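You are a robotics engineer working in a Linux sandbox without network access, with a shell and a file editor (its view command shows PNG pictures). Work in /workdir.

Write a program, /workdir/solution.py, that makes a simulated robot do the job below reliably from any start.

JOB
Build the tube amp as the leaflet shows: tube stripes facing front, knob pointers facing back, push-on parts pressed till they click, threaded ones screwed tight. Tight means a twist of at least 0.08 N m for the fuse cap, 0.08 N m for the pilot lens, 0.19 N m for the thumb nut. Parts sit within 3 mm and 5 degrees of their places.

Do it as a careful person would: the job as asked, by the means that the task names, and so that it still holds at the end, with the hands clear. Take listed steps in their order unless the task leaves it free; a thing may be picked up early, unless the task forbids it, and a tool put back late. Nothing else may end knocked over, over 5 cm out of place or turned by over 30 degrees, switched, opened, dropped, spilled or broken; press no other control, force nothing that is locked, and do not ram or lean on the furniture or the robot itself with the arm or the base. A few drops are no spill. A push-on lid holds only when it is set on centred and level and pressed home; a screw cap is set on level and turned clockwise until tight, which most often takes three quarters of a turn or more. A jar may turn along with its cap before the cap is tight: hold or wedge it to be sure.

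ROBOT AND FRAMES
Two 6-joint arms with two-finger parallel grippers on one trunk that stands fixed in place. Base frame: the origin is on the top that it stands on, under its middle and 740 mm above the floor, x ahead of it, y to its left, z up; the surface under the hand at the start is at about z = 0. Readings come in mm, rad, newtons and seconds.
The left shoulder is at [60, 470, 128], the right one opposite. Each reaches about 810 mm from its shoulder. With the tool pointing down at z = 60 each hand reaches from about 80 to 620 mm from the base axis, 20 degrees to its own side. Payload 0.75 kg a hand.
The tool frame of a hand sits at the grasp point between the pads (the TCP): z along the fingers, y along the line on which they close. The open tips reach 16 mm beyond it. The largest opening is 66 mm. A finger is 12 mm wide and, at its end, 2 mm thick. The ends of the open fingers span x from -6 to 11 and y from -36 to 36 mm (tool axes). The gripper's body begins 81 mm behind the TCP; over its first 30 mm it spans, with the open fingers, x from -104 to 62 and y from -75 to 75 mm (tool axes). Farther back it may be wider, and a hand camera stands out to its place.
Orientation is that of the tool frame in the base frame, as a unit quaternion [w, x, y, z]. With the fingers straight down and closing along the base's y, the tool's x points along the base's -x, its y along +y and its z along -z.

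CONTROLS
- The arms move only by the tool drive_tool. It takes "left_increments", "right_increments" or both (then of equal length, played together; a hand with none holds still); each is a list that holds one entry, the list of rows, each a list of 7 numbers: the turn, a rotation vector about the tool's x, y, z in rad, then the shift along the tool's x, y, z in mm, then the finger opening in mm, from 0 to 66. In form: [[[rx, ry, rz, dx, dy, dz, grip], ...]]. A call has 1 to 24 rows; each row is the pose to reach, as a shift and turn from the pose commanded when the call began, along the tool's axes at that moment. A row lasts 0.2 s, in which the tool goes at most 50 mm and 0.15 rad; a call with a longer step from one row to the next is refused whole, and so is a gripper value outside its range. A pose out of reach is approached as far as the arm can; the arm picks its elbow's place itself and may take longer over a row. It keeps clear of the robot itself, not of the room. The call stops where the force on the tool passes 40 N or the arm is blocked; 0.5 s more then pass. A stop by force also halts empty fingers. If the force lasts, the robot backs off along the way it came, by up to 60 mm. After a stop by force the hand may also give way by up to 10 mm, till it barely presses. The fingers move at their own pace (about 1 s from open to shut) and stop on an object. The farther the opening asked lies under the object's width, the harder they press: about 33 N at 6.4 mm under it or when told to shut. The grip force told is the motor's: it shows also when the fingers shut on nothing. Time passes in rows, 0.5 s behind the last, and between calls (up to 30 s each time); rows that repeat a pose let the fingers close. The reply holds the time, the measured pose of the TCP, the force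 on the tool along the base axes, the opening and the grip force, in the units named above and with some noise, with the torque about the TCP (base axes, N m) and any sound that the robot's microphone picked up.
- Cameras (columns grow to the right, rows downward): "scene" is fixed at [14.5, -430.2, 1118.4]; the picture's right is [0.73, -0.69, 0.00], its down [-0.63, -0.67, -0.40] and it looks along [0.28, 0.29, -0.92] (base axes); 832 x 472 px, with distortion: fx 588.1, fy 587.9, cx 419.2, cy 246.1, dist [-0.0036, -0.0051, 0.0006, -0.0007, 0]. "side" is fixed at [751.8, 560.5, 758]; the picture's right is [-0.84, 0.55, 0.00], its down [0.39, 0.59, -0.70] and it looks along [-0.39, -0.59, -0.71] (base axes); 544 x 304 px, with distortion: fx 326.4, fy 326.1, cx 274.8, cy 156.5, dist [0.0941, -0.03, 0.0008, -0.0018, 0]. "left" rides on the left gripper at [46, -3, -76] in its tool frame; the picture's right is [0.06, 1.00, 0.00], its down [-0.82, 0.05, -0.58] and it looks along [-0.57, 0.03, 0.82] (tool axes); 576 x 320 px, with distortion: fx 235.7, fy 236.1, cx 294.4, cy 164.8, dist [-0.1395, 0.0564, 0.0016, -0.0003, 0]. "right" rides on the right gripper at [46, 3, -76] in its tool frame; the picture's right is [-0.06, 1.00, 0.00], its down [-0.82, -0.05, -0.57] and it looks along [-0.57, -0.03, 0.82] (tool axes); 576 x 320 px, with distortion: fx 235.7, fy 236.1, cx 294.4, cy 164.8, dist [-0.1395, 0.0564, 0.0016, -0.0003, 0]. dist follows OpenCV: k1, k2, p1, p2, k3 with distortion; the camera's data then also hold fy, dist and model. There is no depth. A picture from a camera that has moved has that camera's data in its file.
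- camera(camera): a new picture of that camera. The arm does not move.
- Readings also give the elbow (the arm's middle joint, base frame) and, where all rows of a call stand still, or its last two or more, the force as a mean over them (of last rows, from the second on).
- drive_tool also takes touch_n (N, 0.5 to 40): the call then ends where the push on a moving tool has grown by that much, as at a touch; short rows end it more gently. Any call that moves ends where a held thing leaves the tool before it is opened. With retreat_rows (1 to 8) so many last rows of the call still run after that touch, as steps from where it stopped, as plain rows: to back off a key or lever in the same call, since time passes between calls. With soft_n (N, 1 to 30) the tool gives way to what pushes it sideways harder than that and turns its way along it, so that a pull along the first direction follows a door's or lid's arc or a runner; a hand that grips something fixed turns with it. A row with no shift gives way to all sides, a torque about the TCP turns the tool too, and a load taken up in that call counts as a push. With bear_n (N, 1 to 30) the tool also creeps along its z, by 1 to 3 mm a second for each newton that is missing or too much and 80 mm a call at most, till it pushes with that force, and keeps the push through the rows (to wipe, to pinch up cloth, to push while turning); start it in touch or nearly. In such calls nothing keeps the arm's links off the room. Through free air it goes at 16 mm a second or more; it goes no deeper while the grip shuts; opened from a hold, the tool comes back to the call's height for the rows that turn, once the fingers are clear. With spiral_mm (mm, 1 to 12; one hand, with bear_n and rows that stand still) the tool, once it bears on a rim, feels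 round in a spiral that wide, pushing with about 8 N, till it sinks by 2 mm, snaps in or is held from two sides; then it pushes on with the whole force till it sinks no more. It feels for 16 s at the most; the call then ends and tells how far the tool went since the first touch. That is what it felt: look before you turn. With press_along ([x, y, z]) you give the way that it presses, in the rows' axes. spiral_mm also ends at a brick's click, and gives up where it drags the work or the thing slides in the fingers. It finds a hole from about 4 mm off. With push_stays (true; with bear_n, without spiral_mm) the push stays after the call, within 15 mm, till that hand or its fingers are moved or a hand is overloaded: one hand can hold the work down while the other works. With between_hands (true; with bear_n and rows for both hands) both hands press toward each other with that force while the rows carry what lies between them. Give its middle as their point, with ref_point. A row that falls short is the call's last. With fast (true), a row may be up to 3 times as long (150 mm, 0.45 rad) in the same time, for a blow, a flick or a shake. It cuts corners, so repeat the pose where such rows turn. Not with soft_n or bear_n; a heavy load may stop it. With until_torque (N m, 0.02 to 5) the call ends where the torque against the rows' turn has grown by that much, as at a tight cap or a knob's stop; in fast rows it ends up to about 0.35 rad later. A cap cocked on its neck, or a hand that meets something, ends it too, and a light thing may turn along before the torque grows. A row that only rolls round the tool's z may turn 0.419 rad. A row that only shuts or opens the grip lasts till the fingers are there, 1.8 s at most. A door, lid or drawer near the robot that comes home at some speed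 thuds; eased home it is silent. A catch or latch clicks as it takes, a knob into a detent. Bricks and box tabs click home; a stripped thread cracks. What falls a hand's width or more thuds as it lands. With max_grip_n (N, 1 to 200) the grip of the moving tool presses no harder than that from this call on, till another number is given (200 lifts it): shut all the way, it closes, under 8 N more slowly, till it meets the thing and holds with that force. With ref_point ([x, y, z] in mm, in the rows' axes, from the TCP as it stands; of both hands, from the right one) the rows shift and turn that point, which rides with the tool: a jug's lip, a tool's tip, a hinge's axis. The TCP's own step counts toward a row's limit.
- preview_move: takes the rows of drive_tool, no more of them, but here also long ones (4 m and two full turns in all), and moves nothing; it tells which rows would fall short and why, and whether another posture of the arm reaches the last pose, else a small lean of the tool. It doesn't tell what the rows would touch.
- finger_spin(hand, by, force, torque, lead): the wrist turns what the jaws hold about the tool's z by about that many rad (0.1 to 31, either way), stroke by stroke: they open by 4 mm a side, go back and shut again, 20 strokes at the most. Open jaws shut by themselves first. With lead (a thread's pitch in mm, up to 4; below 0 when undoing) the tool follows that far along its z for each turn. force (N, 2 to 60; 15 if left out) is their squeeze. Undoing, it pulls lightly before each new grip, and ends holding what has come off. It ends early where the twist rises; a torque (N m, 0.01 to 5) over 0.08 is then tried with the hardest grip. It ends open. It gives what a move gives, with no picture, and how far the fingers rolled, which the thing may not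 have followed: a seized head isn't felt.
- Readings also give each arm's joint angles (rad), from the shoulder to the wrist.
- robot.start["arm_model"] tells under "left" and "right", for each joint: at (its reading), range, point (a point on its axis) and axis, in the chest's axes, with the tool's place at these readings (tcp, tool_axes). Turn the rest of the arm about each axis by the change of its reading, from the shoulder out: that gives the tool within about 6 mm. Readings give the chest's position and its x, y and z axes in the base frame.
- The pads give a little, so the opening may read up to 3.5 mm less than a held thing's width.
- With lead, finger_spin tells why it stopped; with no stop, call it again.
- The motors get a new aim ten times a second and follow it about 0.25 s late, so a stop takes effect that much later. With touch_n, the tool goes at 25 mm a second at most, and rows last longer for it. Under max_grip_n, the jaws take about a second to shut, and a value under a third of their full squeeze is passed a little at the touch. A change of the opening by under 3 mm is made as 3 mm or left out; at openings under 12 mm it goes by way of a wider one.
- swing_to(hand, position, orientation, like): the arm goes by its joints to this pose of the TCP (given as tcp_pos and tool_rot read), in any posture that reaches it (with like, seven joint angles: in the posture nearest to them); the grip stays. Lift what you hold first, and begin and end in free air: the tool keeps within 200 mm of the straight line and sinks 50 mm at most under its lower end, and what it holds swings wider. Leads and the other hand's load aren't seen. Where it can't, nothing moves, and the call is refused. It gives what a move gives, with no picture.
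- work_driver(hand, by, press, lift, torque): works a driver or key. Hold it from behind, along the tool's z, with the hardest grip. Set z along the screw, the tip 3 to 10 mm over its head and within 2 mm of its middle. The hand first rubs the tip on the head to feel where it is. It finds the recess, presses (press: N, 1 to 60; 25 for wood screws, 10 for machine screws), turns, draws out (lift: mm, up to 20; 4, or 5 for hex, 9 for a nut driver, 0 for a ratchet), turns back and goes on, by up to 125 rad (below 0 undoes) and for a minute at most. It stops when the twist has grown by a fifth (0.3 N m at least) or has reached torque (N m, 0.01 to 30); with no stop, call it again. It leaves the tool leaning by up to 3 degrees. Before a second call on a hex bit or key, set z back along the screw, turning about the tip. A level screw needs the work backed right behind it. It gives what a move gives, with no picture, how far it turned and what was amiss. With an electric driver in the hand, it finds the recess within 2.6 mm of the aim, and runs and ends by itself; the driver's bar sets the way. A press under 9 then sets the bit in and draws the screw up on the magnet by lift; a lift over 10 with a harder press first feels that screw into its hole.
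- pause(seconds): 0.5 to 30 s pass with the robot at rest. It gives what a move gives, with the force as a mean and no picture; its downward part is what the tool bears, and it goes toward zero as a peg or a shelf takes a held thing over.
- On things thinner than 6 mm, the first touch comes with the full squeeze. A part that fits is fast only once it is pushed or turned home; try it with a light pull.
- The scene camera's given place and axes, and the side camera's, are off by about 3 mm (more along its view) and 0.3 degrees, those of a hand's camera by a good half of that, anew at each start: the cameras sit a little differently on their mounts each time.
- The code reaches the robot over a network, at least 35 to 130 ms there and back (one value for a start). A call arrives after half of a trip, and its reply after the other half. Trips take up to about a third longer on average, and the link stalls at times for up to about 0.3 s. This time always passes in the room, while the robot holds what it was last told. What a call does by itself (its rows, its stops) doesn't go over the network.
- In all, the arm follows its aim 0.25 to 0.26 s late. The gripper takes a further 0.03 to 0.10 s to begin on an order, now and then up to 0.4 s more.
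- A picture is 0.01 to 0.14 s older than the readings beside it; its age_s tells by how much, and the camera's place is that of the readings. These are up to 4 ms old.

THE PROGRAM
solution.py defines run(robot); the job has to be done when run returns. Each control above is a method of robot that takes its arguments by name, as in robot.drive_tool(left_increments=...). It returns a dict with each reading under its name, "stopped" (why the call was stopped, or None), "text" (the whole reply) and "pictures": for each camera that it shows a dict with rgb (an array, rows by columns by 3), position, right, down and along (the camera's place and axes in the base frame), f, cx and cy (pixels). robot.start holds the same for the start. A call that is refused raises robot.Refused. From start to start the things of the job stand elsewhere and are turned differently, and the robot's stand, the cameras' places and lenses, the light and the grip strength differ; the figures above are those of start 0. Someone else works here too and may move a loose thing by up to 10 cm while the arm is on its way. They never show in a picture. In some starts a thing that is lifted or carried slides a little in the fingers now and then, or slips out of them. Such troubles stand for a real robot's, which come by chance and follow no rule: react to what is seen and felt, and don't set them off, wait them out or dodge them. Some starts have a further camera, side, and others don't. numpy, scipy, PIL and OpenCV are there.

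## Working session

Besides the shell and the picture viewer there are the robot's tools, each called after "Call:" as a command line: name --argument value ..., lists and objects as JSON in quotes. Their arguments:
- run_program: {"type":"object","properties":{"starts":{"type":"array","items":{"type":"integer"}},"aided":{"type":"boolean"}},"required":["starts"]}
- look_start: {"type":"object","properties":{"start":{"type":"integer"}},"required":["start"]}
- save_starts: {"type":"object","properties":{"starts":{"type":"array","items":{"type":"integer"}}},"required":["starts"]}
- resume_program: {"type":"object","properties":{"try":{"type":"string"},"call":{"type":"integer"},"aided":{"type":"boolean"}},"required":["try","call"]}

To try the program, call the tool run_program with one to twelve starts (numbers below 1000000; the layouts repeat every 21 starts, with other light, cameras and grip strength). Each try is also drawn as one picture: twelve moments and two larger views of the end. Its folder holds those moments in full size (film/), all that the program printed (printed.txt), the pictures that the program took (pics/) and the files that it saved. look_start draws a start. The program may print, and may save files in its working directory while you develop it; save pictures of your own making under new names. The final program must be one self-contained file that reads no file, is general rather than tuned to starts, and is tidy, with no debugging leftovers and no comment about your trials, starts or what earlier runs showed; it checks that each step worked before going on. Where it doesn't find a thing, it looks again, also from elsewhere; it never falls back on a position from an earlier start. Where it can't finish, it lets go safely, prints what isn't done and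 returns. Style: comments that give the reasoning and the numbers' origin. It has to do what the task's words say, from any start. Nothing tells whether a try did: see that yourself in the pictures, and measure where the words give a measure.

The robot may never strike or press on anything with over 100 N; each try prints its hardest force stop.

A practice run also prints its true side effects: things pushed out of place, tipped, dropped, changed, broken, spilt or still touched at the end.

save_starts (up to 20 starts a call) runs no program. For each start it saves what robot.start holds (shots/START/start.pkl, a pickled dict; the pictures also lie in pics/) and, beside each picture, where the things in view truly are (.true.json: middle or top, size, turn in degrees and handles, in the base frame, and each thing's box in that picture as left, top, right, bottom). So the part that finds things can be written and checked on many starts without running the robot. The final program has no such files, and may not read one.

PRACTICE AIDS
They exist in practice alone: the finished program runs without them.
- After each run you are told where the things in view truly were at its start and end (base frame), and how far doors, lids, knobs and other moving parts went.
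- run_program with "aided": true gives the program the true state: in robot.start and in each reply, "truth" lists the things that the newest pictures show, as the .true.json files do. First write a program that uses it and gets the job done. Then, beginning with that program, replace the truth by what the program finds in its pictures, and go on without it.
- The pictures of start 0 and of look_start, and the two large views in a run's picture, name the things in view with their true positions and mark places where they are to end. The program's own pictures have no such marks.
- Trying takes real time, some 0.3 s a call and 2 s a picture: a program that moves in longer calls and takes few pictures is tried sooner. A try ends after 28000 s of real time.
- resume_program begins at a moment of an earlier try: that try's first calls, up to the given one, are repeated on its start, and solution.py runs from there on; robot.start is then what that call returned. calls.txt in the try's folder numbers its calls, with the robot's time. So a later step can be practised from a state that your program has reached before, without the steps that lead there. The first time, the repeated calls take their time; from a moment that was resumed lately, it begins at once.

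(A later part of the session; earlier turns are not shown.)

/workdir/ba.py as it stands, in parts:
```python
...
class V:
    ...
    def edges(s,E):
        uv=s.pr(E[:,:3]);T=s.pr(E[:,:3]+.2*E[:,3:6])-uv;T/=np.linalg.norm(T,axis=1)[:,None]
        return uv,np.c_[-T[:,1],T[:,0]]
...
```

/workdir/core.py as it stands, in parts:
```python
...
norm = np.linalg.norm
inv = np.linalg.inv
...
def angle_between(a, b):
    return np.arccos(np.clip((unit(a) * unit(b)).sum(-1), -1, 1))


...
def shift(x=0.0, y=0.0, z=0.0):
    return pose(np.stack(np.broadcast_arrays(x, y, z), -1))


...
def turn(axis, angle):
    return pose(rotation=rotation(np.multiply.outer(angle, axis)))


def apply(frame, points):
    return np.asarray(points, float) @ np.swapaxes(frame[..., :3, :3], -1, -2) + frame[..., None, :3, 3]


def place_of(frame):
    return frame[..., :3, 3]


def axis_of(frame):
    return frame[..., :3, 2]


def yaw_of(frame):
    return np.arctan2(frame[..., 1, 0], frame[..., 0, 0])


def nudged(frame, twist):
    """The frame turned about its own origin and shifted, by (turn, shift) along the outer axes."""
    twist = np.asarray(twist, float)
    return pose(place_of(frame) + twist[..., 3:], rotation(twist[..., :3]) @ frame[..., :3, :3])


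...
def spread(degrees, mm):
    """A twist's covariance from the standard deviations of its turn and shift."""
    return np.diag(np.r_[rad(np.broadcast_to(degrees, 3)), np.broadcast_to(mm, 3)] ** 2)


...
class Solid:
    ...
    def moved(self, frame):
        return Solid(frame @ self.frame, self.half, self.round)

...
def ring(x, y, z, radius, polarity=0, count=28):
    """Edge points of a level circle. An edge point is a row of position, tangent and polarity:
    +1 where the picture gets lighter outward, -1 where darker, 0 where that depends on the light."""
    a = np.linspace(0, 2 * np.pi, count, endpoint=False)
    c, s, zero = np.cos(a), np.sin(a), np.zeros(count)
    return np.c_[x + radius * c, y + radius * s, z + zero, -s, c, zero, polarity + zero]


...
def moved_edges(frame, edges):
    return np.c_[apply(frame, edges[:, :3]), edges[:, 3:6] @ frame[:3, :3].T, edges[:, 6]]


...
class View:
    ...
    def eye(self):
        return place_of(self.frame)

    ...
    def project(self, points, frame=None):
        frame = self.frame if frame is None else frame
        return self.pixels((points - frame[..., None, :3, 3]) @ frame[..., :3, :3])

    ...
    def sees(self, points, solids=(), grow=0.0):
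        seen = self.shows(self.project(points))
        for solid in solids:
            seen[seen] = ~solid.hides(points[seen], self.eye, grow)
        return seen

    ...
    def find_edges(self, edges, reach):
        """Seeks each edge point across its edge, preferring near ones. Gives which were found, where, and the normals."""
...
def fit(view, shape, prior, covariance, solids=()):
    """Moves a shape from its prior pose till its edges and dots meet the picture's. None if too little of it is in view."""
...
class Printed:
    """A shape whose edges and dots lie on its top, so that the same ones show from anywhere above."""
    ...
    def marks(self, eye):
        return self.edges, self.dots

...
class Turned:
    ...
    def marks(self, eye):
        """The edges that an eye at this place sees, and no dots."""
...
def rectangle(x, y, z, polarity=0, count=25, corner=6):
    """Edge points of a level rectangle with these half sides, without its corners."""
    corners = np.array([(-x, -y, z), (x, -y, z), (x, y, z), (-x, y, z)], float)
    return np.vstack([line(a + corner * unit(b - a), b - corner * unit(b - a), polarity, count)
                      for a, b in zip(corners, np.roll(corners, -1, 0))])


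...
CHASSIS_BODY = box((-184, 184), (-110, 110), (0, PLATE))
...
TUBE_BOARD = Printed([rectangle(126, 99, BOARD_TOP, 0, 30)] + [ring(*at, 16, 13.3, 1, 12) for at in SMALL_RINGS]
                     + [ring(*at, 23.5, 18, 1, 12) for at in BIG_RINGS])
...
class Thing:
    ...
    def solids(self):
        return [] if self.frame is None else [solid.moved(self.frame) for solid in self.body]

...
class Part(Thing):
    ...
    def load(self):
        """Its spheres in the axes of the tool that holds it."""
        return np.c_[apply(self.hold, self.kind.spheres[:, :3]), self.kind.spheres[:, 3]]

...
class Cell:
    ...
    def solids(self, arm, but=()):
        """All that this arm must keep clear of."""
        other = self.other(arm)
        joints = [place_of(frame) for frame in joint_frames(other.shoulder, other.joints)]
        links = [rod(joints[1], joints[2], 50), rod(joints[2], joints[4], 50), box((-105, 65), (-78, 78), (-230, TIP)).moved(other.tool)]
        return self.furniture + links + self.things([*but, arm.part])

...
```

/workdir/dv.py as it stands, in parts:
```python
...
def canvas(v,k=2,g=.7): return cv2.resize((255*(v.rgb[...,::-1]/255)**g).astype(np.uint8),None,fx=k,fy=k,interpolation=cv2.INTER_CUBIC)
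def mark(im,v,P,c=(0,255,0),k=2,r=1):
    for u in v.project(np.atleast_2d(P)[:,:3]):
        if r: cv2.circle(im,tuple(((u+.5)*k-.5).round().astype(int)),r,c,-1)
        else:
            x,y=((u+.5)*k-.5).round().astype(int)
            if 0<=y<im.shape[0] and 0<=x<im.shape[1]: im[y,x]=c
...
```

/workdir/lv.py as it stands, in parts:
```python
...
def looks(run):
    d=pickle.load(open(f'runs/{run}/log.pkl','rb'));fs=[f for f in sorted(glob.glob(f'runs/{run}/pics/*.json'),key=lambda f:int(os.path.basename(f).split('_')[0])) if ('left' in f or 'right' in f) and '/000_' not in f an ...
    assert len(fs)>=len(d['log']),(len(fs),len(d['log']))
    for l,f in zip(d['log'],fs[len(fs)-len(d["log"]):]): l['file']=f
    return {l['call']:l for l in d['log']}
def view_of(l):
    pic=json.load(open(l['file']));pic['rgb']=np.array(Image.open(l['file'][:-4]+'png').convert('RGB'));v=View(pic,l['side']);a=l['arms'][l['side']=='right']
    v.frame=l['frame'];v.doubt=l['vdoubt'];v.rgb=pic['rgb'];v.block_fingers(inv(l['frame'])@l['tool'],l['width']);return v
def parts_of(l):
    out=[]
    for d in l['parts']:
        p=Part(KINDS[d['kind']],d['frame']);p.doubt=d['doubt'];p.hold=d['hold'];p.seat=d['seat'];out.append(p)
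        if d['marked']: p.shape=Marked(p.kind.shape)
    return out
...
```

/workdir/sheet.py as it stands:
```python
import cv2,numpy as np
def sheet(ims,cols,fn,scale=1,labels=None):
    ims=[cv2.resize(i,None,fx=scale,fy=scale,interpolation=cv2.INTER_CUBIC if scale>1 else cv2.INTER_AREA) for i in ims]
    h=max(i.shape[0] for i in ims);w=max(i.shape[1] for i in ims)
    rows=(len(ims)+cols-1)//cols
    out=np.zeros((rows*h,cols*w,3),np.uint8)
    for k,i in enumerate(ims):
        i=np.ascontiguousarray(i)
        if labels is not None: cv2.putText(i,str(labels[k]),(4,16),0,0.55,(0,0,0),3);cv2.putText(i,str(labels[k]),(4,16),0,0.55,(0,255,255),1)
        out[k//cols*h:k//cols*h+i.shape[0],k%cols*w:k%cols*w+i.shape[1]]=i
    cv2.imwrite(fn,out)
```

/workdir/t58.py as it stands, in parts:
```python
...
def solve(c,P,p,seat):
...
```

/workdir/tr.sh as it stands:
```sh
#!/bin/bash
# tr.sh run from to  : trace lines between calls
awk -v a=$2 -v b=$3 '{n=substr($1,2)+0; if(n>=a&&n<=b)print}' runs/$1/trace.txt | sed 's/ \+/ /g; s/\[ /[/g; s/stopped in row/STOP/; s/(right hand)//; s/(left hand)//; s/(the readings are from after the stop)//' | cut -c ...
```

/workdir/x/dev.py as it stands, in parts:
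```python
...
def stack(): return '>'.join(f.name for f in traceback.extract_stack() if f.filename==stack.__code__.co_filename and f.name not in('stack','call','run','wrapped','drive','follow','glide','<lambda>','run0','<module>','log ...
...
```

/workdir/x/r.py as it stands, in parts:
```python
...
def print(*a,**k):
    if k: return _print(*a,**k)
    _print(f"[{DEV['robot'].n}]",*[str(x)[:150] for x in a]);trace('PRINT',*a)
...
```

```bash
cd /workdir && ./tr.sh 039_start177 858 880 200; echo; ./tr.sh 039_start174 874 918 200
```

```text
[858] look l 
[858] SIGHT True 0.64 moved [-4.4 0.2 0.1 -0.8 -1.8 -1.3] TRUE-est [-0.9 1.5 1.1] tilt 0/3 yaw 0
[859] l grip>move_to 1 t1823 p[-44.5 -358.2 116.2] w39.0 F[0.4 -1.7 4.9] Tz0.04/-0.01 
[860] l grip>move_to 7 t1825 p[-43.5 -358.9 70.1] w39.0 F[0. -1. 5.2] Tz0.03/0.01 
[861] l grip>set_fingers 1 t1826 p[-43.4 -359.4 69.4] w27.2 F[2.2 -2.4 9.2] Tz-0.01/0.08 
[862] l pick>move_to 4 t1827 p[-42. -361.1 87.8] w27.1 F[-0.2 -0.8 -6.8] Tz0.01/-0.05 
[863] l set_in>travel 20 t1832 p[58.1 2.8 144.2] w27.1 F[7.5 -23.4 3.4] Tz0.01/0.02 
[864] l set_in>travel 2 t1832 p[58.2 1.8 132.8] w27.1 F[7.5 -22.1 2.7] Tz0.00/0.05 
[865] look l tracked
[865] SIGHT True 0.61 moved [-1.2 -0.9 -1.7 -0.9 0.3 1.1] TRUE-est [-1.5 2.1 1.9] tilt 1/2 yaw -0
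[866] l lower>settle 2 t1834 p[58.1 0.1 135.3] w27.1 F[7.2 -20.6 3.6] Tz0.03/0.01 
[867] look l tracked
[867] SIGHT True 0.56 moved [0.2 1.1 1.7 -2. 1. 0.7] TRUE-est [-0.8 1.6 1.5] tilt 2/1 yaw -2
[868] l lower>settle 2 t1835 p[59.5 0.9 135.8] w27.1 F[5.4 -18.5 2.3] Tz-0.03/0.05 
[869] l lower>move_to 7 t1837 p[58.9 0.2 129.7] w27.1 F[4.9 -20.8 2.7] Tz-0.02/0.09 
[870] l lower>sink 10 t1840 p[59.3 -0.2 128.3] w27.1 F[0.3 -1.1 3. ] Tz-0.13/0.21 
[871] l lower>move_to 5 t1841 p[59. 0.2 125.8] w27.1 F[1.8 -7.1 12.7] Tz-0.03/0.08 
[872] l lower>sink 6 t1843 p[58.5 0.9 125.3] w27.1 F[1.7 -8.6 22.6] Tz-0.11/0.20 
[873] l sink>feel_for_hole 2 {'bear_n': 8, 'spiral_mm': 3, 'press_along': [0.31, 0.01, 0.95]} t1852 p[53.6 3.1 118.1] w27.3 F[0.1 -1.3 0.7] Tz-0.10/0.19 the left tool went since the first touch: [5.2,
[873] SET_IN rel[-7.3 4.6 -0.1] tilt2.9 yaw1
[874] l push_on>press 11 t1855 p[54.6 2.5 117.3] w27.2 F[-0.6 7.5 8.2] Tz-0.17/0.22 
[875] l push_on>press 7 t1857 p[54.9 2.5 116.8] w27.2 F[2. 7.7 14.7] Tz-0.22/0.08 
[876] l push_on>press 4 t1858 p[55.1 2.2 116.8] w27.1 F[6.5 -10.4 21.1] Tz-0.25/0.26 
[877] l push_on>press 4 t1860 p[55.1 2. 117.2] w27.1 F[-0.6 -0.3 2.3] Tz-0.06/0.13 STOP 4 : the force on the tool passed its limit at 40 N 
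[878] l push_on>press 5 t1861 p[56.3 1.6 115.1] w27.2 F[4.8 -4.9 37.9] Tz-0.61/0.67 heard: snap
[879] l press>relax 8 t1862 p[56. 1.4 115.6] w27.2 F[0.2 -2.8 1.8] Tz-0.03/0.19 STOP 3 : the force on the tool passed its limit at 42 N 
[879] PRESS True rel[-1.4 1.7 -2.6] tilt1.4 yaw2
[880] l open_and_rise>set_fingers 1 t1863 p[55.9 1.7 115.6] w39.2 F[-0.9 4.8 -2.5] Tz0.00/-0.03 

[874] l pick>move_to 5 t1908 p[-382.5 -20. 85.6] w30.4 F[1.3 0.7 -6.8] Tz-0.01/-0.01 
[875] l set_in>travel 8 t1910 p[-256.5 -17.3 79.5] w30.4 F[-4.3 5.6 0.2] Tz0.02/0.00 
[876] look l 
[876] SIGHT True 0.74 moved [0.5 1.1 -0. -0.2 1.5 0.2] TRUE-est [-0.7 -0.2 0.4] tilt 0/1 yaw 0
[877] l lower>settle 2 t1911 p[-257. -18. 71.4] w30.4 F[1.3 -1.4 3. ] Tz0.04/-0.03 
[878] look l 
[878] SIGHT True 0.69 moved [-0.6 0.8 0.1 -0.5 0.2 0.2] TRUE-est [-0.7 0. -0.3] tilt 1/1 yaw 0
[879] l lower>settle 2 t1913 p[-257.3 -17.2 71.4] w30.4 F[7.4 -7.2 -1.5] Tz-0.05/0.06 
[880] l lower>move_to 7 t1915 p[-257.5 -17. 70.9] w30.4 F[-0.9 0.8 19.8] Tz-0.10/0.15 
[881] l lower>sink 6 t1916 p[-257.5 -16.5 70.8] w30.4 F[-7.3 9.5 26.9] Tz-0.02/0.07 
[882] l sink>feel_for_hole 2 {'bear_n': 8, 'spiral_mm': 2, 'press_along': [0.0, -0.01, 1.0]} t1933 p[-257.4 -16.4 70.9] w30.4 F[6. -6.2 14.1] Tz-0.04/0.06 the left tool went since the first touch: [0.
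[883] l set_in>relax 1 t1934 p[-257.4 -16.6 71. ] w30.4 F[7.1 -4.9 7.1] Tz-0.06/0.07 
[884] l set_in>move_to 1 t1935 p[-257. -17.8 70.9] w30.4 F[6.5 -7.4 -1.7] Tz0.03/-0.03 
[885] look l 
[885] SIGHT True 0.79 moved [-0. 0.4 1.1 0.3 0.4 1. ] TRUE-est [-1.4 -0. -0.4] tilt 0/1 yaw -0
[886] l lower>settle 2 t1936 p[-257.2 -19.9 71. ] w30.4 F[6.9 -8.1 0.9] Tz-0.01/0.02 
[887] l lower>settle 2 t1937 p[-256.8 -19.4 71. ] w30.4 F[-8. 7.9 4.5] Tz0.06/-0.05 
[888] l lower>settle 2 t1938 p[-256.5 -18.2 70.9] w30.4 F[-6. 6. 2.4] Tz-0.03/0.05 
[889] l lower>move_to 7 t1940 p[-256.4 -17.2 70.8] w30.4 F[-3.8 1.7 25.9] Tz-0.06/0.12 
[890] l lower>sink 6 t1942 p[-255.4 -16. 70.1] w30.4 F[-3.5 3.9 35.6] Tz-0.11/0.15 
[891] l set_in>relax 2 t1943 p[-254.4 -15.3 70.3] w30.4 F[-0.9 -1.5 14.9] Tz-0.03/0.07 
[892] l set_in>move_to 1 t1944 p[-254.4 -15.2 70.4] w30.4 F[3.8 -4.6 0.9] Tz-0.04/0.05 
[893] l lower>settle 2 t1945 p[-255.7 -15.6 70.2] w30.4 F[-3.7 1.5 6.4] Tz-0.02/-0.01 
[894] l lower>settle 2 t1946 p[-256.1 -16. 70.2] w30.4 F[-1.1 3. 5.7] Tz-0.08/0.04 
[895] look l 
[895] SIGHT True 0.75 moved [1.1 2.1 -0.1 -0.8 0.9 1.3] TRUE-est [-1.3 -0.1 0.1] tilt 2/0 yaw -1
[896] l lower>settle 2 t1947 p[-257.5 -18.2 70.5] w30.4 F[8.4 -8.8 4.8] Tz-0.00/0.01 
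[897] l lower>settle 2 t1948 p[-257.8 -18.2 70.5] w30.4 F[2.3 -4.6 3.6] Tz0.03/-0.02 
[898] l lower>settle 2 t1949 p[-256.8 -17.7 70.3] w30.4 F[-5. 5.7 -0.4] Tz-0.03/0.05 
[899] l lower>move_to 6 t1951 p[-256.3 -17.1 70.1] w30.4 F[-5.7 6.5 27.2] Tz-0.13/0.17 
[900] l lower>sink 4 t1952 p[-256.8 -17.4 70.1] w30.4 F[-3.7 4.6 -2.4] Tz0.02/-0.03 STOP 4 : the force on the tool passed its limit at 48 N 
[901] l sink>feel_for_hole 2 {'bear_n': 8, 'spiral_mm': 3, 'press_along': [0.01, -0.02, 1.0]} t1970 p[-255.5 -16.6 70.3] w30.4 F[-4.4 6. 8.2] Tz0.02/-0.03 the left tool went since the first touch: [-0
[902] l set_in>relax 1 t1970 p[-255.5 -16.4 70.3] w30.4 F[-2.1 3.4 1. ] Tz-0.03/0.02 
[903] l set_in>move_to 1 t1971 p[-255.7 -16.9 71.2] w30.4 F[0.2 0.1 -2.1] Tz-0.01/0.02 
[904] l lower>settle 2 t1972 p[-254.9 -17. 70.2] w30.4 F[-6.6 7.6 2.4] Tz-0.01/0.00 
[905] look l 
[905] SIGHT True 0.79 moved [0.9 1.7 3.5 -0.5 0.8 1.7] TRUE-est [-1.6 -0.1 -0.6] tilt 2/1 yaw 2
[906] l lower>settle 2 t1974 p[-254.5 -17.3 70.3] w30.4 F[7.1 -8.7 0.6] Tz-0.04/0.05 
[907] l lower>settle 2 t1974 p[-255.1 -17. 70.2] w30.4 F[4.6 -7.9 -0.3] Tz0.05/-0.07 
[908] l lower>settle 2 t1976 p[-257.4 -17.8 70.3] w30.4 F[5.9 -7.9 -1.6] Tz-0.06/0.03 
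[909] l lower>settle 2 t1976 p[-257.4 -17.7 70.3] w30.4 F[-1.3 3. 7.6] Tz-0.03/0.05 
[910] l lower>move_to 7 t1978 p[-257.2 -17.7 70.1] w30.4 F[-2.3 2.3 23.8] Tz-0.05/0.10 
[911] l lower>sink 4 t1980 p[-257.1 -17.3 70.1] w30.4 F[-9.7 11. 30.7] Tz0.03/0.03 
[912] l sink>feel_for_hole 2 {'bear_n': 8, 'spiral_mm': 4, 'press_along': [-0.01, -0.04, 1.0]} t1988 p[-261.3 -24.9 56.3] w30.4 F[-0.8 0.3 4. ] Tz0.03/-0.01 the left tool went since the first touch: [
[913] l lower>move_to 5 t1990 p[-255.1 -16.2 58.3] w30.4 F[-7.3 7.9 0.3] Tz-0.05/0.03 
[914] l lower>sink 6 t1991 p[-255.4 -16.1 56.2] w30.4 F[-3.6 5.9 9.1] Tz-0.04/0.01 
[914] SET_IN rel[1.7 -0.8 3. ] tilt0.5 yaw-100
[915] l open_and_rise>set_fingers 1 t1992 p[-256.8 -17.2 50.4] w38.5 F[-1.7 4.6 1.1] Tz-0.02/0.00 
[916] l open_and_rise>move_to 8 t1995 p[-256.4 -17.4 119.9] w38.5 F[-0.9 -0.1 -5.6] Tz-0.05/0.03 
[917] l look_from_best>travel 20 t2000 p[-293.9 -39.9 136.6] w38.5 F[1.5 -7.7 -1. ] Tz-0.11/0.24 
[918] l look_from_best>travel 7 t2002 p[-290. -94.4 115.3] w38.5 F[-0.4 -8. -1.8] Tz-0.06/0.24 
```

```bash
cd /workdir && ./tr.sh 039_start174 860 874 200 | grep -v "travel\|look l"; ./tr.sh 039_start174 918 926 200 | grep -v "travel\|look l"; python3 - <<'EOF'
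from lv import *
L=looks('039_start174');ims=[];cs=[876,878,885,905,918]
for c in cs:
    l=L[c];v=view_of(l);k=2;im=canvas(v,k);f=l['stands'][1][0];print(c,place_of(f),np.degrees(yaw_of(f)))
    mark(im,v,apply(f,TUBE_BOARD.edges[:,:3]),(0,255,255),k,r=1)
    for p in parts_of(l):
        if p.kind.name=='rectifier': e,_=p.shape.marks(apply(inv(p.frame),[v.eye])[0]);mark(im,v,apply(p.frame,e[:,:3]),(0,255,0),k,r=0)
    ims.append(im)
sheet([ims[i] for i in (0,1,3,4)],2,'v/a.png',.7,[str(cs[i]) for i in (0,1,3,4)])
EOF
```

```text
[861] look r tracked
[861] MATCH v2 0.81 0.80 rel[-0.4 0.4 0.3] tilt1.3 yaw-1
[861] READ_MARK -0.5 rel[-0.4 0.4 0.3] tilt1.3 yaw-1 TRUE-est [-0.5 0.2 -0.8] tilt 0/1 yaw -0
[861] SEAT 15 rectifier
[867] MATCH v2 0.84 0.79
[867] EXAMINE rectifier v2 [137, 54, 79]
[867] INSPECT rectifier@[315. 306. 66.] ax[0. 0. 100.] TRUE-est [-1.4 -0.1 -0.8] tilt 0/0 yaw 0
[867] PLAN rectifier left cost 3.0 tilt 0/0 at [0. -0. 41.5] to [316.4 179.5 7.2] stroke 0.0
[870] SIGHT True 0.51 moved [7.9 -6.9 -0. 8.4 9.6 -0.7] TRUE-est [-1.8 0.5 -1. ] tilt 0/2 yaw 0
[871] l grip>move_to 1 t1903 p[-381.5 -19.6 119.4] w39.1 F[1.5 -1.2 4.8] Tz0.05/-0.03 
[872] l grip>move_to 9 t1905 p[-382.8 -19.1 58. ] w39.1 F[1.8 -0.8 4.3] Tz-0.00/0.02 
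[873] l grip>set_fingers 1 t1906 p[-383. -19.5 57.3] w30.4 F[2.2 -3.8 12.4] Tz-0.01/0.05 
[874] l pick>move_to 5 t1908 p[-382.5 -20. 85.6] w30.4 F[1.3 0.7 -6.8] Tz-0.01/-0.01 
[922] MATCH v2 0.75 0.80
[922] EXAMINE rectifier v2 [129, 54, 80]
[922] INSPECT rectifier@[322. 176. 65.] ax[0. -0. 100.] TRUE-est [-3.3 1.4 0.4] tilt 0/0 yaw 0
[922] PLAN rectifier right cost 1.5 tilt 45/45 at [1.7 -0.3 63.8] to seat stroke 0.2
876 [348.71 241.35  -2.69] -0.2517891272412038
878 [348.71 241.35  -2.69] -0.2517891272412038
885 [349.43 241.87  -2.72] -0.06334981971001309
905 [349.99 241.47  -2.72] -0.11281628447039276Traceback (most recent call last):
  File "<stdin>", line 4, in <module>
KeyError: 918
```

View /workdir/v/a.png

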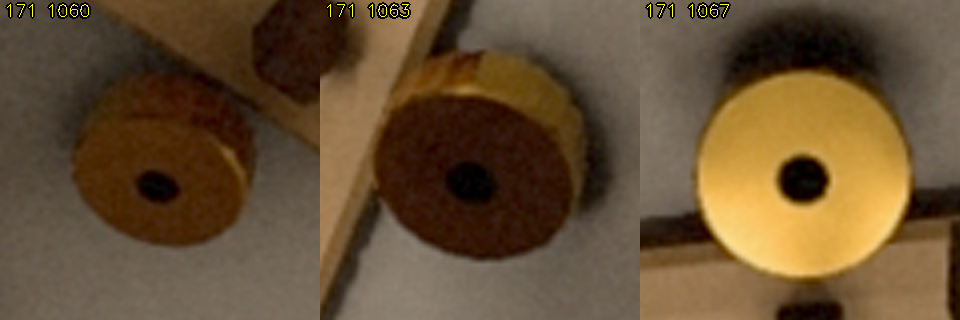

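```bash
cd /workdir && python3 - <<'EOF'
from lv import *
for run in sorted(glob.glob('runs/03[89]_*')):
    d=pickle.load(open(f'{run}/log.pkl','rb'));s=d['snap'][0];e=d['snap'][-1]
    print(run[5:],*[f"{place_of(f)[2]:5.1f} tilt {np.degrees(angle_between(axis_of(f),Z)):.2f} |" for f,_ in s['stands'][1:3]+e['stands'][1:3]])
L=looks('039_start174');ims=[];cs=[876,878,905,922]
for c in cs:
    l=L[c];v=view_of(l);k=2;im=canvas(v,k);f=l['stands'][1][0]
    mark(im,v,apply(f,TUBE_BOARD.edges[:,:3]),(0,255,255),k,r=1)
    for p in parts_of(l):
        if p.kind.name=='rectifier': e,_=p.shape.marks(apply(inv(p.frame),[v.eye])[0]);mark(im,v,apply(p.frame,e[:,:3]),(0,255,0),k,r=0)
    ims.append(im)
sheet(ims,2,'v/a.png',.7,[str(c) for c in cs])
EOF
```

```text
038_start151  -2.0 tilt 0.16 |  -0.7 tilt 0.04 |  -2.0 tilt 0.16 |  -0.7 tilt 0.04 |
038_start154  -1.5 tilt 0.02 |  -0.9 tilt 0.08 |  -1.5 tilt 0.02 |  -1.5 tilt 0.09 |
038_start155  -1.6 tilt 0.09 |   0.1 tilt 0.12 |  -1.6 tilt 0.09 |  -0.1 tilt 0.06 |
038_start158  -1.5 tilt 0.02 |  -0.3 tilt 0.03 |  -1.5 tilt 0.02 |  -0.3 tilt 0.03 |
038_start162  -1.5 tilt 0.07 |  -0.3 tilt 0.01 |  -2.2 tilt 0.01 |  -0.4 tilt 0.15 |
038_start163  -2.2 tilt 0.08 |  -0.7 tilt 0.10 |  -2.2 tilt 0.08 |  -0.7 tilt 0.10 |
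038_start165  -1.8 tilt 0.12 |  -0.7 tilt 0.25 |  -1.9 tilt 0.14 |  -0.5 tilt 0.25 |
038_start166  -1.3 tilt 0.06 |  -0.8 tilt 0.09 |  -1.3 tilt 0.06 |  -0.5 tilt 0.05 |
039_start168  -2.0 tilt 0.03 |  -1.0 tilt 0.05 |  -2.0 tilt 0.03 |  -0.8 tilt 0.04 |
039_start169  -2.4 tilt 0.08 |  -1.0 tilt 0.10 |  -2.4 tilt 0.08 |  -1.0 tilt 0.10 |
039_start170  -1.3 tilt 0.04 |  -0.7 tilt 0.06 |  -1.2 tilt 0.07 |  -0.7 tilt 0.06 |
039_start171  -1.3 tilt 0.05 |  -0.3 tilt 0.08 |  -2.4 tilt 0.14 |  -0.7 tilt 0.14 |
039_start172  -1.8 tilt 0.14 |  -0.9 tilt 0.07 |  -1.7 tilt 0.13 |  -0.9 tilt 0.07 |
039_start173  -0.8 tilt 0.04 |  -0.6 tilt 0.08 |  -0.8 tilt 0.04 |  -0.5 tilt 0.09 |
039_start174  -2.7 tilt 0.11 |  -0.5 tilt 0.07 |  -2.7 tilt 0.12 |  -0.5 tilt 0.07 |
039_start177  -2.3 tilt 0.07 |  -0.5 tilt 0.06 |  -2.3 tilt 0.07 |  -0.5 tilt 0.06 |
```

View /workdir/v/a.png

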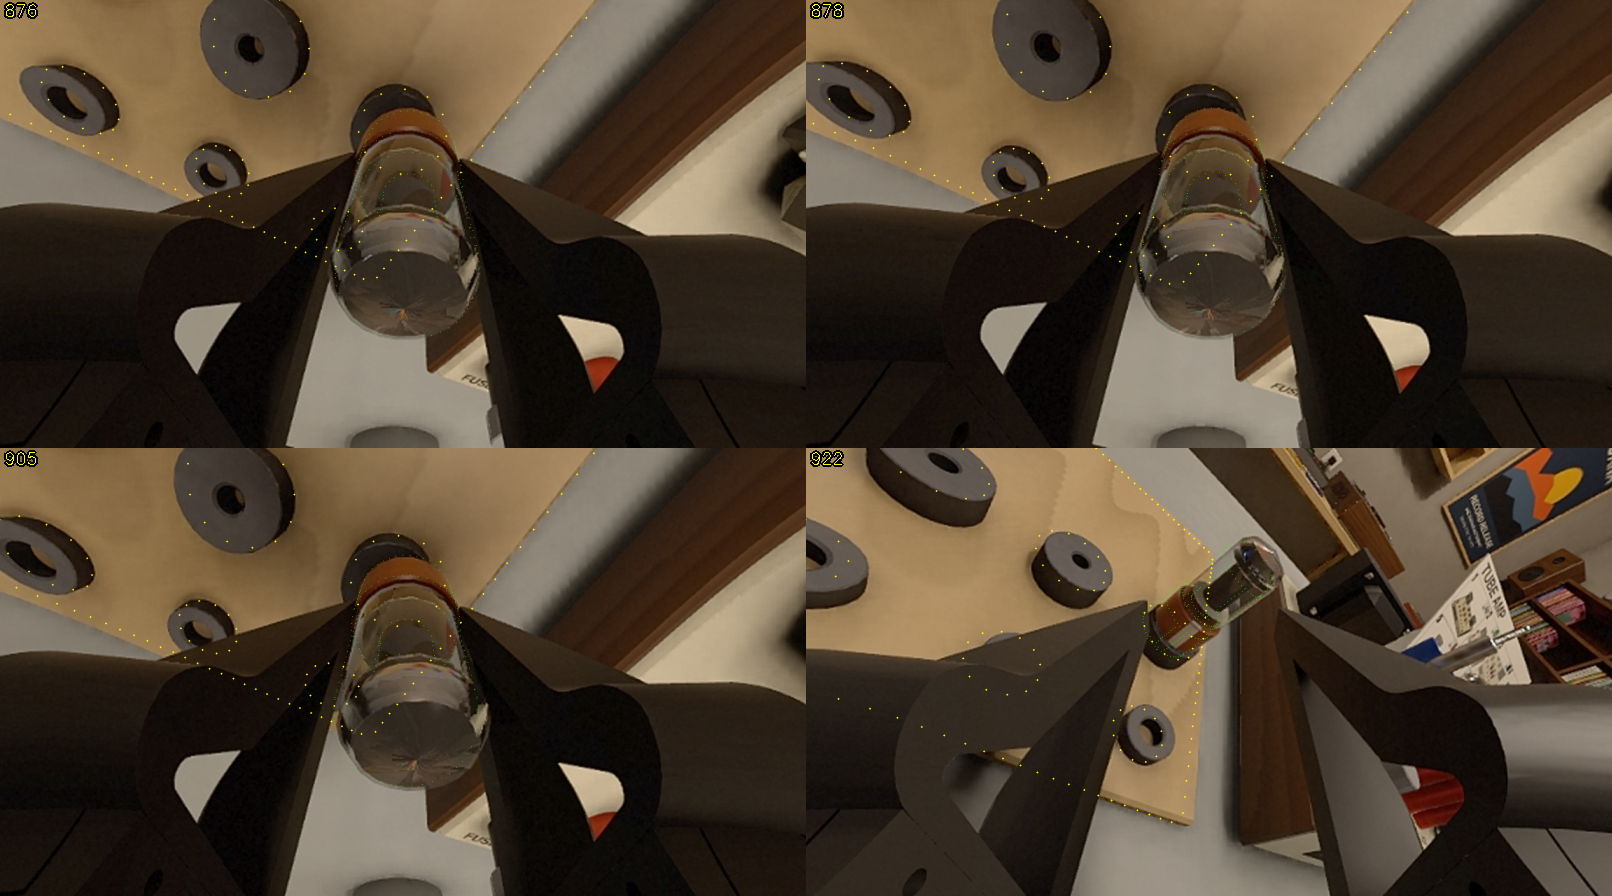

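```bash
cd /workdir && sed -n 95,250p src/c_view.py
```

```text
    def block_fingers(self, tool_in_camera, opening):
        """Masks the fingers, with three pixels to spare for the camera's mounting error."""
        mask = np.zeros(self.blocked.shape, np.uint8)
        for side in (-1, 1):
            rings = np.array([[(x, side * (opening / 2 + y), z) for x in (x0, x1) for y in (inner, outer)]
                              for z, x0, x1, inner, outer in FINGER])
            steps = np.linspace(rings[:-1], rings[1:], 5, axis=1).reshape(-1, 4, 3)
            for corners in np.concatenate([steps[:-1], steps[1:]], 1):
                local = apply(tool_in_camera, corners)
                if local[:, 2].min() > 5:
                    cv2.fillConvexPoly(mask, cv2.convexHull(np.rint(self.pixels(local)).astype(np.int32)), 1)
        self.blocked = cv2.dilate(mask, np.ones((7, 7), np.uint8)) > 0

    def normals(self, edges, frame=None):
        """Pixels of the edge points and the picture's directions across the edges."""
        uv = self.project(edges[..., :3], frame)
        along = unit(self.project(edges[..., :3] + 0.2 * edges[..., 3:6], frame) - uv)
        return uv, np.stack([-along[..., 1], along[..., 0]], -1)

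    def slopes(self, blur):
        """The direction of the strongest change of colour at each pixel, at full length only for clear edges."""
        if blur not in self.known_slopes:
            smooth = cv2.GaussianBlur(self.log, (0, 0), blur)
            both = np.stack([cv2.Sobel(smooth, -1, 1, 0), cv2.Sobel(smooth, -1, 0, 1)], -1) / 8
            channel = (both ** 2).sum(-1).argmax(-1)
            best = np.take_along_axis(both, channel[..., None, None], 2)[:, :, 0]
            best /= norm(best, axis=-1, keepdims=True) + 0.02
            best[self.blocked] = best[[0, -1]] = best[:, [0, -1]] = 0
            self.known_slopes[blur] = best.astype(np.float16)  # dozens of views are kept at a time
        return self.known_slopes[blur]

    def agreement(self, slopes, uv, across, polarity):
        """About 1 for an edge point on a picture's edge of its direction, about 0 anywhere else."""
        slope = self.lookup(slopes, uv).astype(float)
        crossing = (slope * across).sum(-1)
        return np.where(polarity == 0, 2.75 * np.abs(crossing) - 1.75 * norm(slope, axis=-1), crossing * polarity)

    def find_edges(self, edges, reach):
        """Seeks each edge point across its edge, preferring near ones. Gives which were found, where, and the normals."""
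        uv, across = self.normals(edges)
        steps = np.arange(-reach - 1, reach + 1.01, 0.5)
        grid = (uv[:, None] + steps[:, None] * across[:, None]).astype(np.float32)
        profile = cv2.remap(self.log, grid[..., 0], grid[..., 1], cv2.INTER_CUBIC, borderMode=cv2.BORDER_REPLICATE)
        change = profile[:, 2:] - profile[:, :-2]
        strength = norm(change, axis=2) * (change.sum(2) * edges[:, 6:7] >= 0)
        before, here, after, steps = strength[:, :-2], strength[:, 1:-1], strength[:, 2:], steps[2:-2]
        score = np.where((here > before) & (here >= after), np.minimum(here, 0.25), 0) * np.exp(-0.85 * (steps / reach) ** 2)
        best = np.arange(len(edges)), score.argmax(1)
        fraction = 0.25 * (before[best] - after[best]) / np.minimum(before[best] - 2 * here[best] + after[best], -1e-6)
        found = score[best] > 0.035
        return found, (uv + (steps[best[1]] + fraction)[:, None] * across)[found], across[found]

    def find_dots(self, points, reach):
        """Seeks small dark dots. Gives which were found, and where."""
        grey = cv2.transform(self.log, np.full((1, 3), 1 / 3))
        darkness = cv2.GaussianBlur(grey, (0, 0), 2.2) - cv2.GaussianBlur(grey, (0, 0), 0.6)
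        steps = np.arange(-reach, reach + 0.01, 0.25)
        offsets = np.stack(np.meshgrid(steps, steps), -1).reshape(-1, 2)
        grid = (self.project(points)[:, None] + offsets).astype(np.float32)
        values = cv2.remap(darkness, grid[..., 0], grid[..., 1], cv2.INTER_CUBIC)
        best = values.argmax(1)
        found = (np.abs(offsets[best]).max(1) < reach) & (values.max(1) > 0.025)
        return found, grid[np.arange(len(points)), best][found]


def likeness(view, shape, frames, blur):
    """For each of a stack of poses: how well the shape's edges and paints agree with the picture, from 0
    to about 1, and what share of it is in the picture."""
    frames, edges, spots = shape.sketches(frames, view.eye)
    cameras = inv(frames) @ view.frame
    uv, across = view.normals(edges, cameras)
    shown = view.shows(uv)
    score = (view.agreement(view.slopes(blur), uv, across, edges[..., 6]) * shown).sum(-1) / (shown.sum(-1) + 1)
    if spots is not None:
        uv, paint = view.project(spots[..., :3], cameras), spots[..., 3].astype(int)
        counted = view.shows(uv) & (paint >= 0)
        right = (view.lookup(view.paints, uv) >> paint) % 2 == 1
        score = (0.15 + 0.85 * score) * (0.25 + 0.75 * ((right & counted).sum(-1) + 0.7) / (counted.sum(-1) + 1))
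    return score, shown.mean(-1)


def robust_step(residuals, size, prior_offset, prior_weight, scale, noise=1.0):
    """One Gauss-Newton step for `size` unknowns with a prior, in which far-off residuals count little.
    residuals(step) gives pixels for a stack of steps. Returns the step and the information in the residuals."""
    table = residuals(np.vstack([np.zeros(size), 1e-4 * np.eye(size)]))
    slope = (table[0] - table[1:]).T / 1e-4
    weight = 1 / (1 + (table[0] / scale) ** 2) / noise ** 2
    information = slope.T @ (slope * weight[:, None])
    return np.linalg.solve(information + prior_weight,
                           slope.T @ (weight * table[0]) - prior_weight @ prior_offset), information


@dataclass
class Fit:
    frame: np.ndarray
    information: np.ndarray  # what the picture alone tells on the frame's twist
    hits: int  # marks that lie on the picture's own
    share: float

    def alone(self, prior, covariance):
        """Takes the prior out of the fit again. Gives the twist that the picture alone speaks for, and its covariance."""
        noise = inv(self.information + 1e-3 * inv(covariance))
        return noise @ (self.information + inv(covariance)) @ twist_between(prior, self.frame), noise


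def fit(view, shape, prior, covariance, solids=()):
    """Moves a shape from its prior pose till its edges and dots meet the picture's. None if too little of it is in view."""
    def visible(frame):
        edges, dots = shape.marks(apply(inv(frame), [view.eye])[0])
        places = apply(frame, dots)
        near = norm(places - view.eye, axis=1) < 1.25 * view.focal[0]  # farther dots are under 2 px
        return edges[view.sees(apply(frame, edges[:, :3]), solids)], dots[near & view.sees(places, solids)]

    def cameras(frame, twists):
        return inv(nudged(frame, twists)) @ view.frame

    weight, (edges, dots) = inv(covariance), visible(prior)
    if len(edges) < 20:
        return None

    # The less is known, the more poses are drawn from the prior; each is also slid across the picture.
    some = edges[::1 + len(edges) // 200]
    draws = np.random.default_rng(0).multivariate_normal(np.zeros(6), covariance, 300)
    blur = np.median(np.std(view.project(some[:, :3], cameras(prior, draws[:30])), axis=0).max(-1))
    draws = np.vstack([np.zeros(6), draws[:int(np.clip(blur ** 2, 0, 300))]])
    reach = int(np.clip(2 * blur, 4, 12)) // 2 * 2
    slides, starts = np.mgrid[-reach:reach + 1:2, -reach:reach + 1:2].reshape(2, -1).T, []
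    for draw, uv, across in zip(draws, *view.normals(some, cameras(prior, draws))):
        score = view.agreement(view.slopes(1.3), uv + slides[:, None], across, some[:, 6]).mean(-1)
        starts.append((score.max(), nudged(prior, draw), uv + slides[score.argmax()]))

    fits = []
    for _, frame, wanted in sorted(starts, key=lambda start: -start[0])[:4]:
        step, _ = robust_step(lambda d: (wanted - view.project(some[:, :3], cameras(frame, d))).reshape(len(d), -1),
                              6, twist_between(prior, frame), weight, 1e3)
        frame = nudged(frame, step)
        for reach in (4, 3, 2, 2):
            edges, dots = visible(frame)
            if len(edges) < 20:
                break
            on_edge, edge_uv, across = view.find_edges(moved_edges(frame, edges), reach)
            on_dot, dot_uv = view.find_dots(apply(frame, dots), min(reach, 3)) if len(dots) else ([], np.zeros((0, 2)))

            def residuals(d):
                frames = cameras(frame, d)
                return np.hstack([((edge_uv - view.project(edges[on_edge, :3], frames)) * across).sum(-1),
                                  1.5 * (dot_uv - view.project(dots[on_dot], frames)).reshape(len(d), -1)])
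            for _ in range(3):
                step, information = robust_step(residuals, 6, twist_between(prior, frame), weight, 0.3 * reach)
                frame = nudged(frame, step)
        else:
            hits = int((np.abs(residuals(np.zeros((1, 6)))) < 0.8).sum())
            fits.append(Fit(frame, information, hits, hits / (len(edges) + 2 * len(dots))))
    return max(fits, key=lambda found: found.hits, default=None)
```

```bash
cd /workdir && cat > t87.py <<'EOF'
from lv import *
def flat(f): return shift(*place_of(f)[:2])@turn(Z,yaw_of(f))
def rect(v,f,z,k=3,xs=(-135,20),ys=(-110,110)):
    g=np.stack(np.meshgrid(np.arange(xs[0],xs[1],1/k),np.arange(ys[1],ys[0],-1/k),[z]),-1)[:,:,0]
    uv=v.project(apply(f,g.reshape(-1,3))).reshape(*g.shape[:2],2).astype(np.float32);im=cv2.remap(v.rgb,uv[...,0],uv[...,1],cv2.INTER_CUBIC)[...,::-1].copy()
    for e in TUBE_BOARD.edges:
        if abs(e[2]-z)<.1: cv2.circle(im,(int((e[0]-xs[0])*k),int((ys[1]-e[1])*k)),1,(0,255,0),-1)
    return im
if __name__=='__main__':
    L=looks('039_start174');ims=[];n=[]
    for c in (876,):
        l=L[c];v=view_of(l);f=flat(l['stands'][1][0])
        for z in (8,16,23.5): ims.append(rect(v,f,z));n.append(f'{c} z{z}')
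    sheet(ims,3,'v/a.png',1,n)
EOF
python3 t87.py
```

```text
(no output)
```

View /workdir/v/a.png

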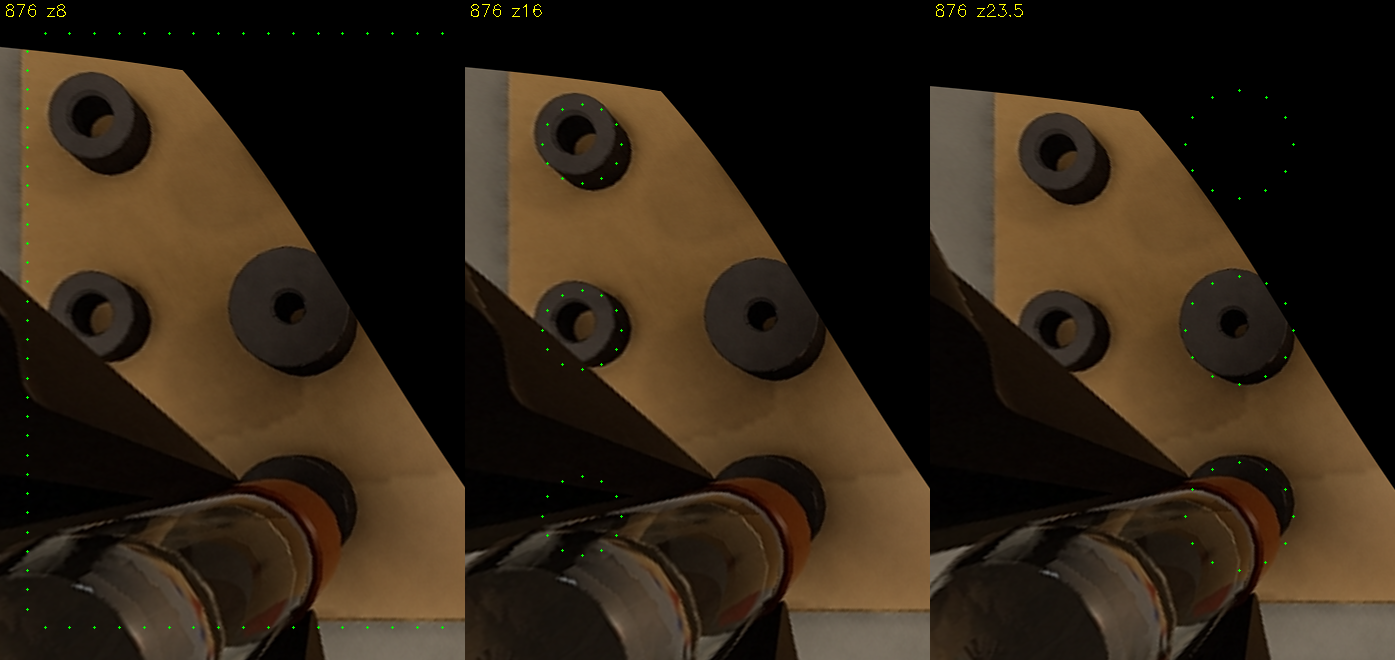

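```bash
cd /workdir && cat > t88.py <<'EOF'
from lv import *
from t87 import flat
import core
W=int(sys.argv[1])
def model(p):
    if W==1:
        hx,hy,sx,sz,sR,sr,bx,bz,bR,br,py=p
        return [rectangle(hx,hy,8,0,30)]+[np.vstack([ring(x,y*py,z,r,0,n) for y in(-1,0,1)]) for x,z,r,n in((sx,sz,sR,20),(sx,sz,sr,14),(bx,bz,bR,28),(bx,bz,br,12))]
    hx,hy,fx,fy,fz,fR,fr,lx,ly,lz,lR,lr=p
    return [rectangle(hx,hy,8,0,30),ring(fx,fy,fz,fR,0,20),ring(fx,fy,fz,fr,0,10),ring(lx,ly,lz,lR,0,20),ring(lx,ly,lz,lr,0,14)]
p=np.array([126,99,-96,16,13.3,6.3,-32,23.5,18,4.6,62.] if W==1 else [126,99,90,68,30,8.9,3.7,90,12,16,10.4,6.4])
V=[];rng=np.random.default_rng(0)
for run in sorted(glob.glob('runs/03[89]_*')):
    L=looks(run[5:]);c0=[s['call'] for s in pickle.load(open(run+'/log.pkl','rb'))['snap']];c0=c0[min(14 if W==1 else 2,len(c0)-1)];got=[]
    for c,l in L.items():
        f=flat(l['stands'][W][0])
        if c>c0 and norm(place_of(l['frame'])-apply(f,[(-60 if W==1 else 90,0 if W==1 else 40,0)])[0])<260: got.append(c)
    for c in rng.permutation(got)[:6]:
        l=L[c];v=view_of(l);S=[s for q in parts_of(l) for s in q.solids()]+[CHASSIS_BODY.moved(l['stands'][0][0])];V.append([v,flat(l['stands'][W][0]),S])
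print(len(V))
for it in range(4):
    H=np.eye(len(p))*.01;g=np.zeros(len(p));shares=[];sh=Printed(model(p))
    for e in V:
        v,f,S=e;F=fit(v,sh,f,spread((.001,.001,1),(3,3,.001)),S)
        if F is None or F.share<.5 or F.hits<60: continue
        e[1]=f=F.frame;shares.append(F.share);E=sh.edges;vis=v.sees(apply(f,E[:,:3]),S);on,uv,ac=v.find_edges(moved_edges(f,E[vis]),2)
        def res(p,t): return ((uv-v.project(apply(nudged(f,np.r_[0,0,t,0]),np.vstack(model(p))[vis][on,:3])))*ac).sum(1)
        r=res(p,np.zeros(3));J=np.array([(r-res(p+d[:-3],d[-3:]))/1e-3 for d in np.eye(len(p)+3)*1e-3]).T;w=1/(1+(r/.5)**2)
        A=J.T@(J*w[:,None]);b=J.T@(w*r);n=len(p);K=A[:n,n:]@inv(A[n:,n:]+1e-3*np.eye(3));H+=A[:n,:n]-K@A[n:,:n];g+=b[:n]-K@b[n:]
    p=p+np.linalg.solve(H,g);print(len(shares),np.mean(shares).round(2),p.round(2))
EOF
time python3 t88.py 1; python3 t88.py 2
```

```text
90
79 0.88 [125.82  98.89 -96.05  16.41  13.36   6.33 -32.14  23.56  17.91   4.34  61.89]
79 0.91 [125.74  98.8  -96.07  16.52  13.38   6.34 -32.17  23.54  17.88   4.24  61.86]
79 0.91 [125.69  98.7  -96.07  16.49  13.39   6.35 -32.14  23.47  17.87   4.2   61.88]
79 0.91 [125.67  98.62 -96.06  16.45  13.4    6.36 -32.12  23.41  17.88   4.18  61.9 ]
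96
13 0.81 [125.93  98.76  89.85  67.78  30.28   8.87   3.65  89.7   11.91  16.26  10.38   6.33]
13 0.85 [125.92  98.61  89.8   67.69  30.47   8.87   3.6   89.54  11.92  16.43  10.35   6.3 ]
13 0.86 [125.86  98.54  89.72  67.65  30.56   8.88   3.58  89.39  11.91  16.52  10.35   6.28]
13 0.86 [125.77  98.5   89.65  67.5   30.67   8.89   3.57  89.25  11.79  16.68  10.34   6.27]
real	0m35.224s
user	0m34.907s
sys	0m0.380s
```

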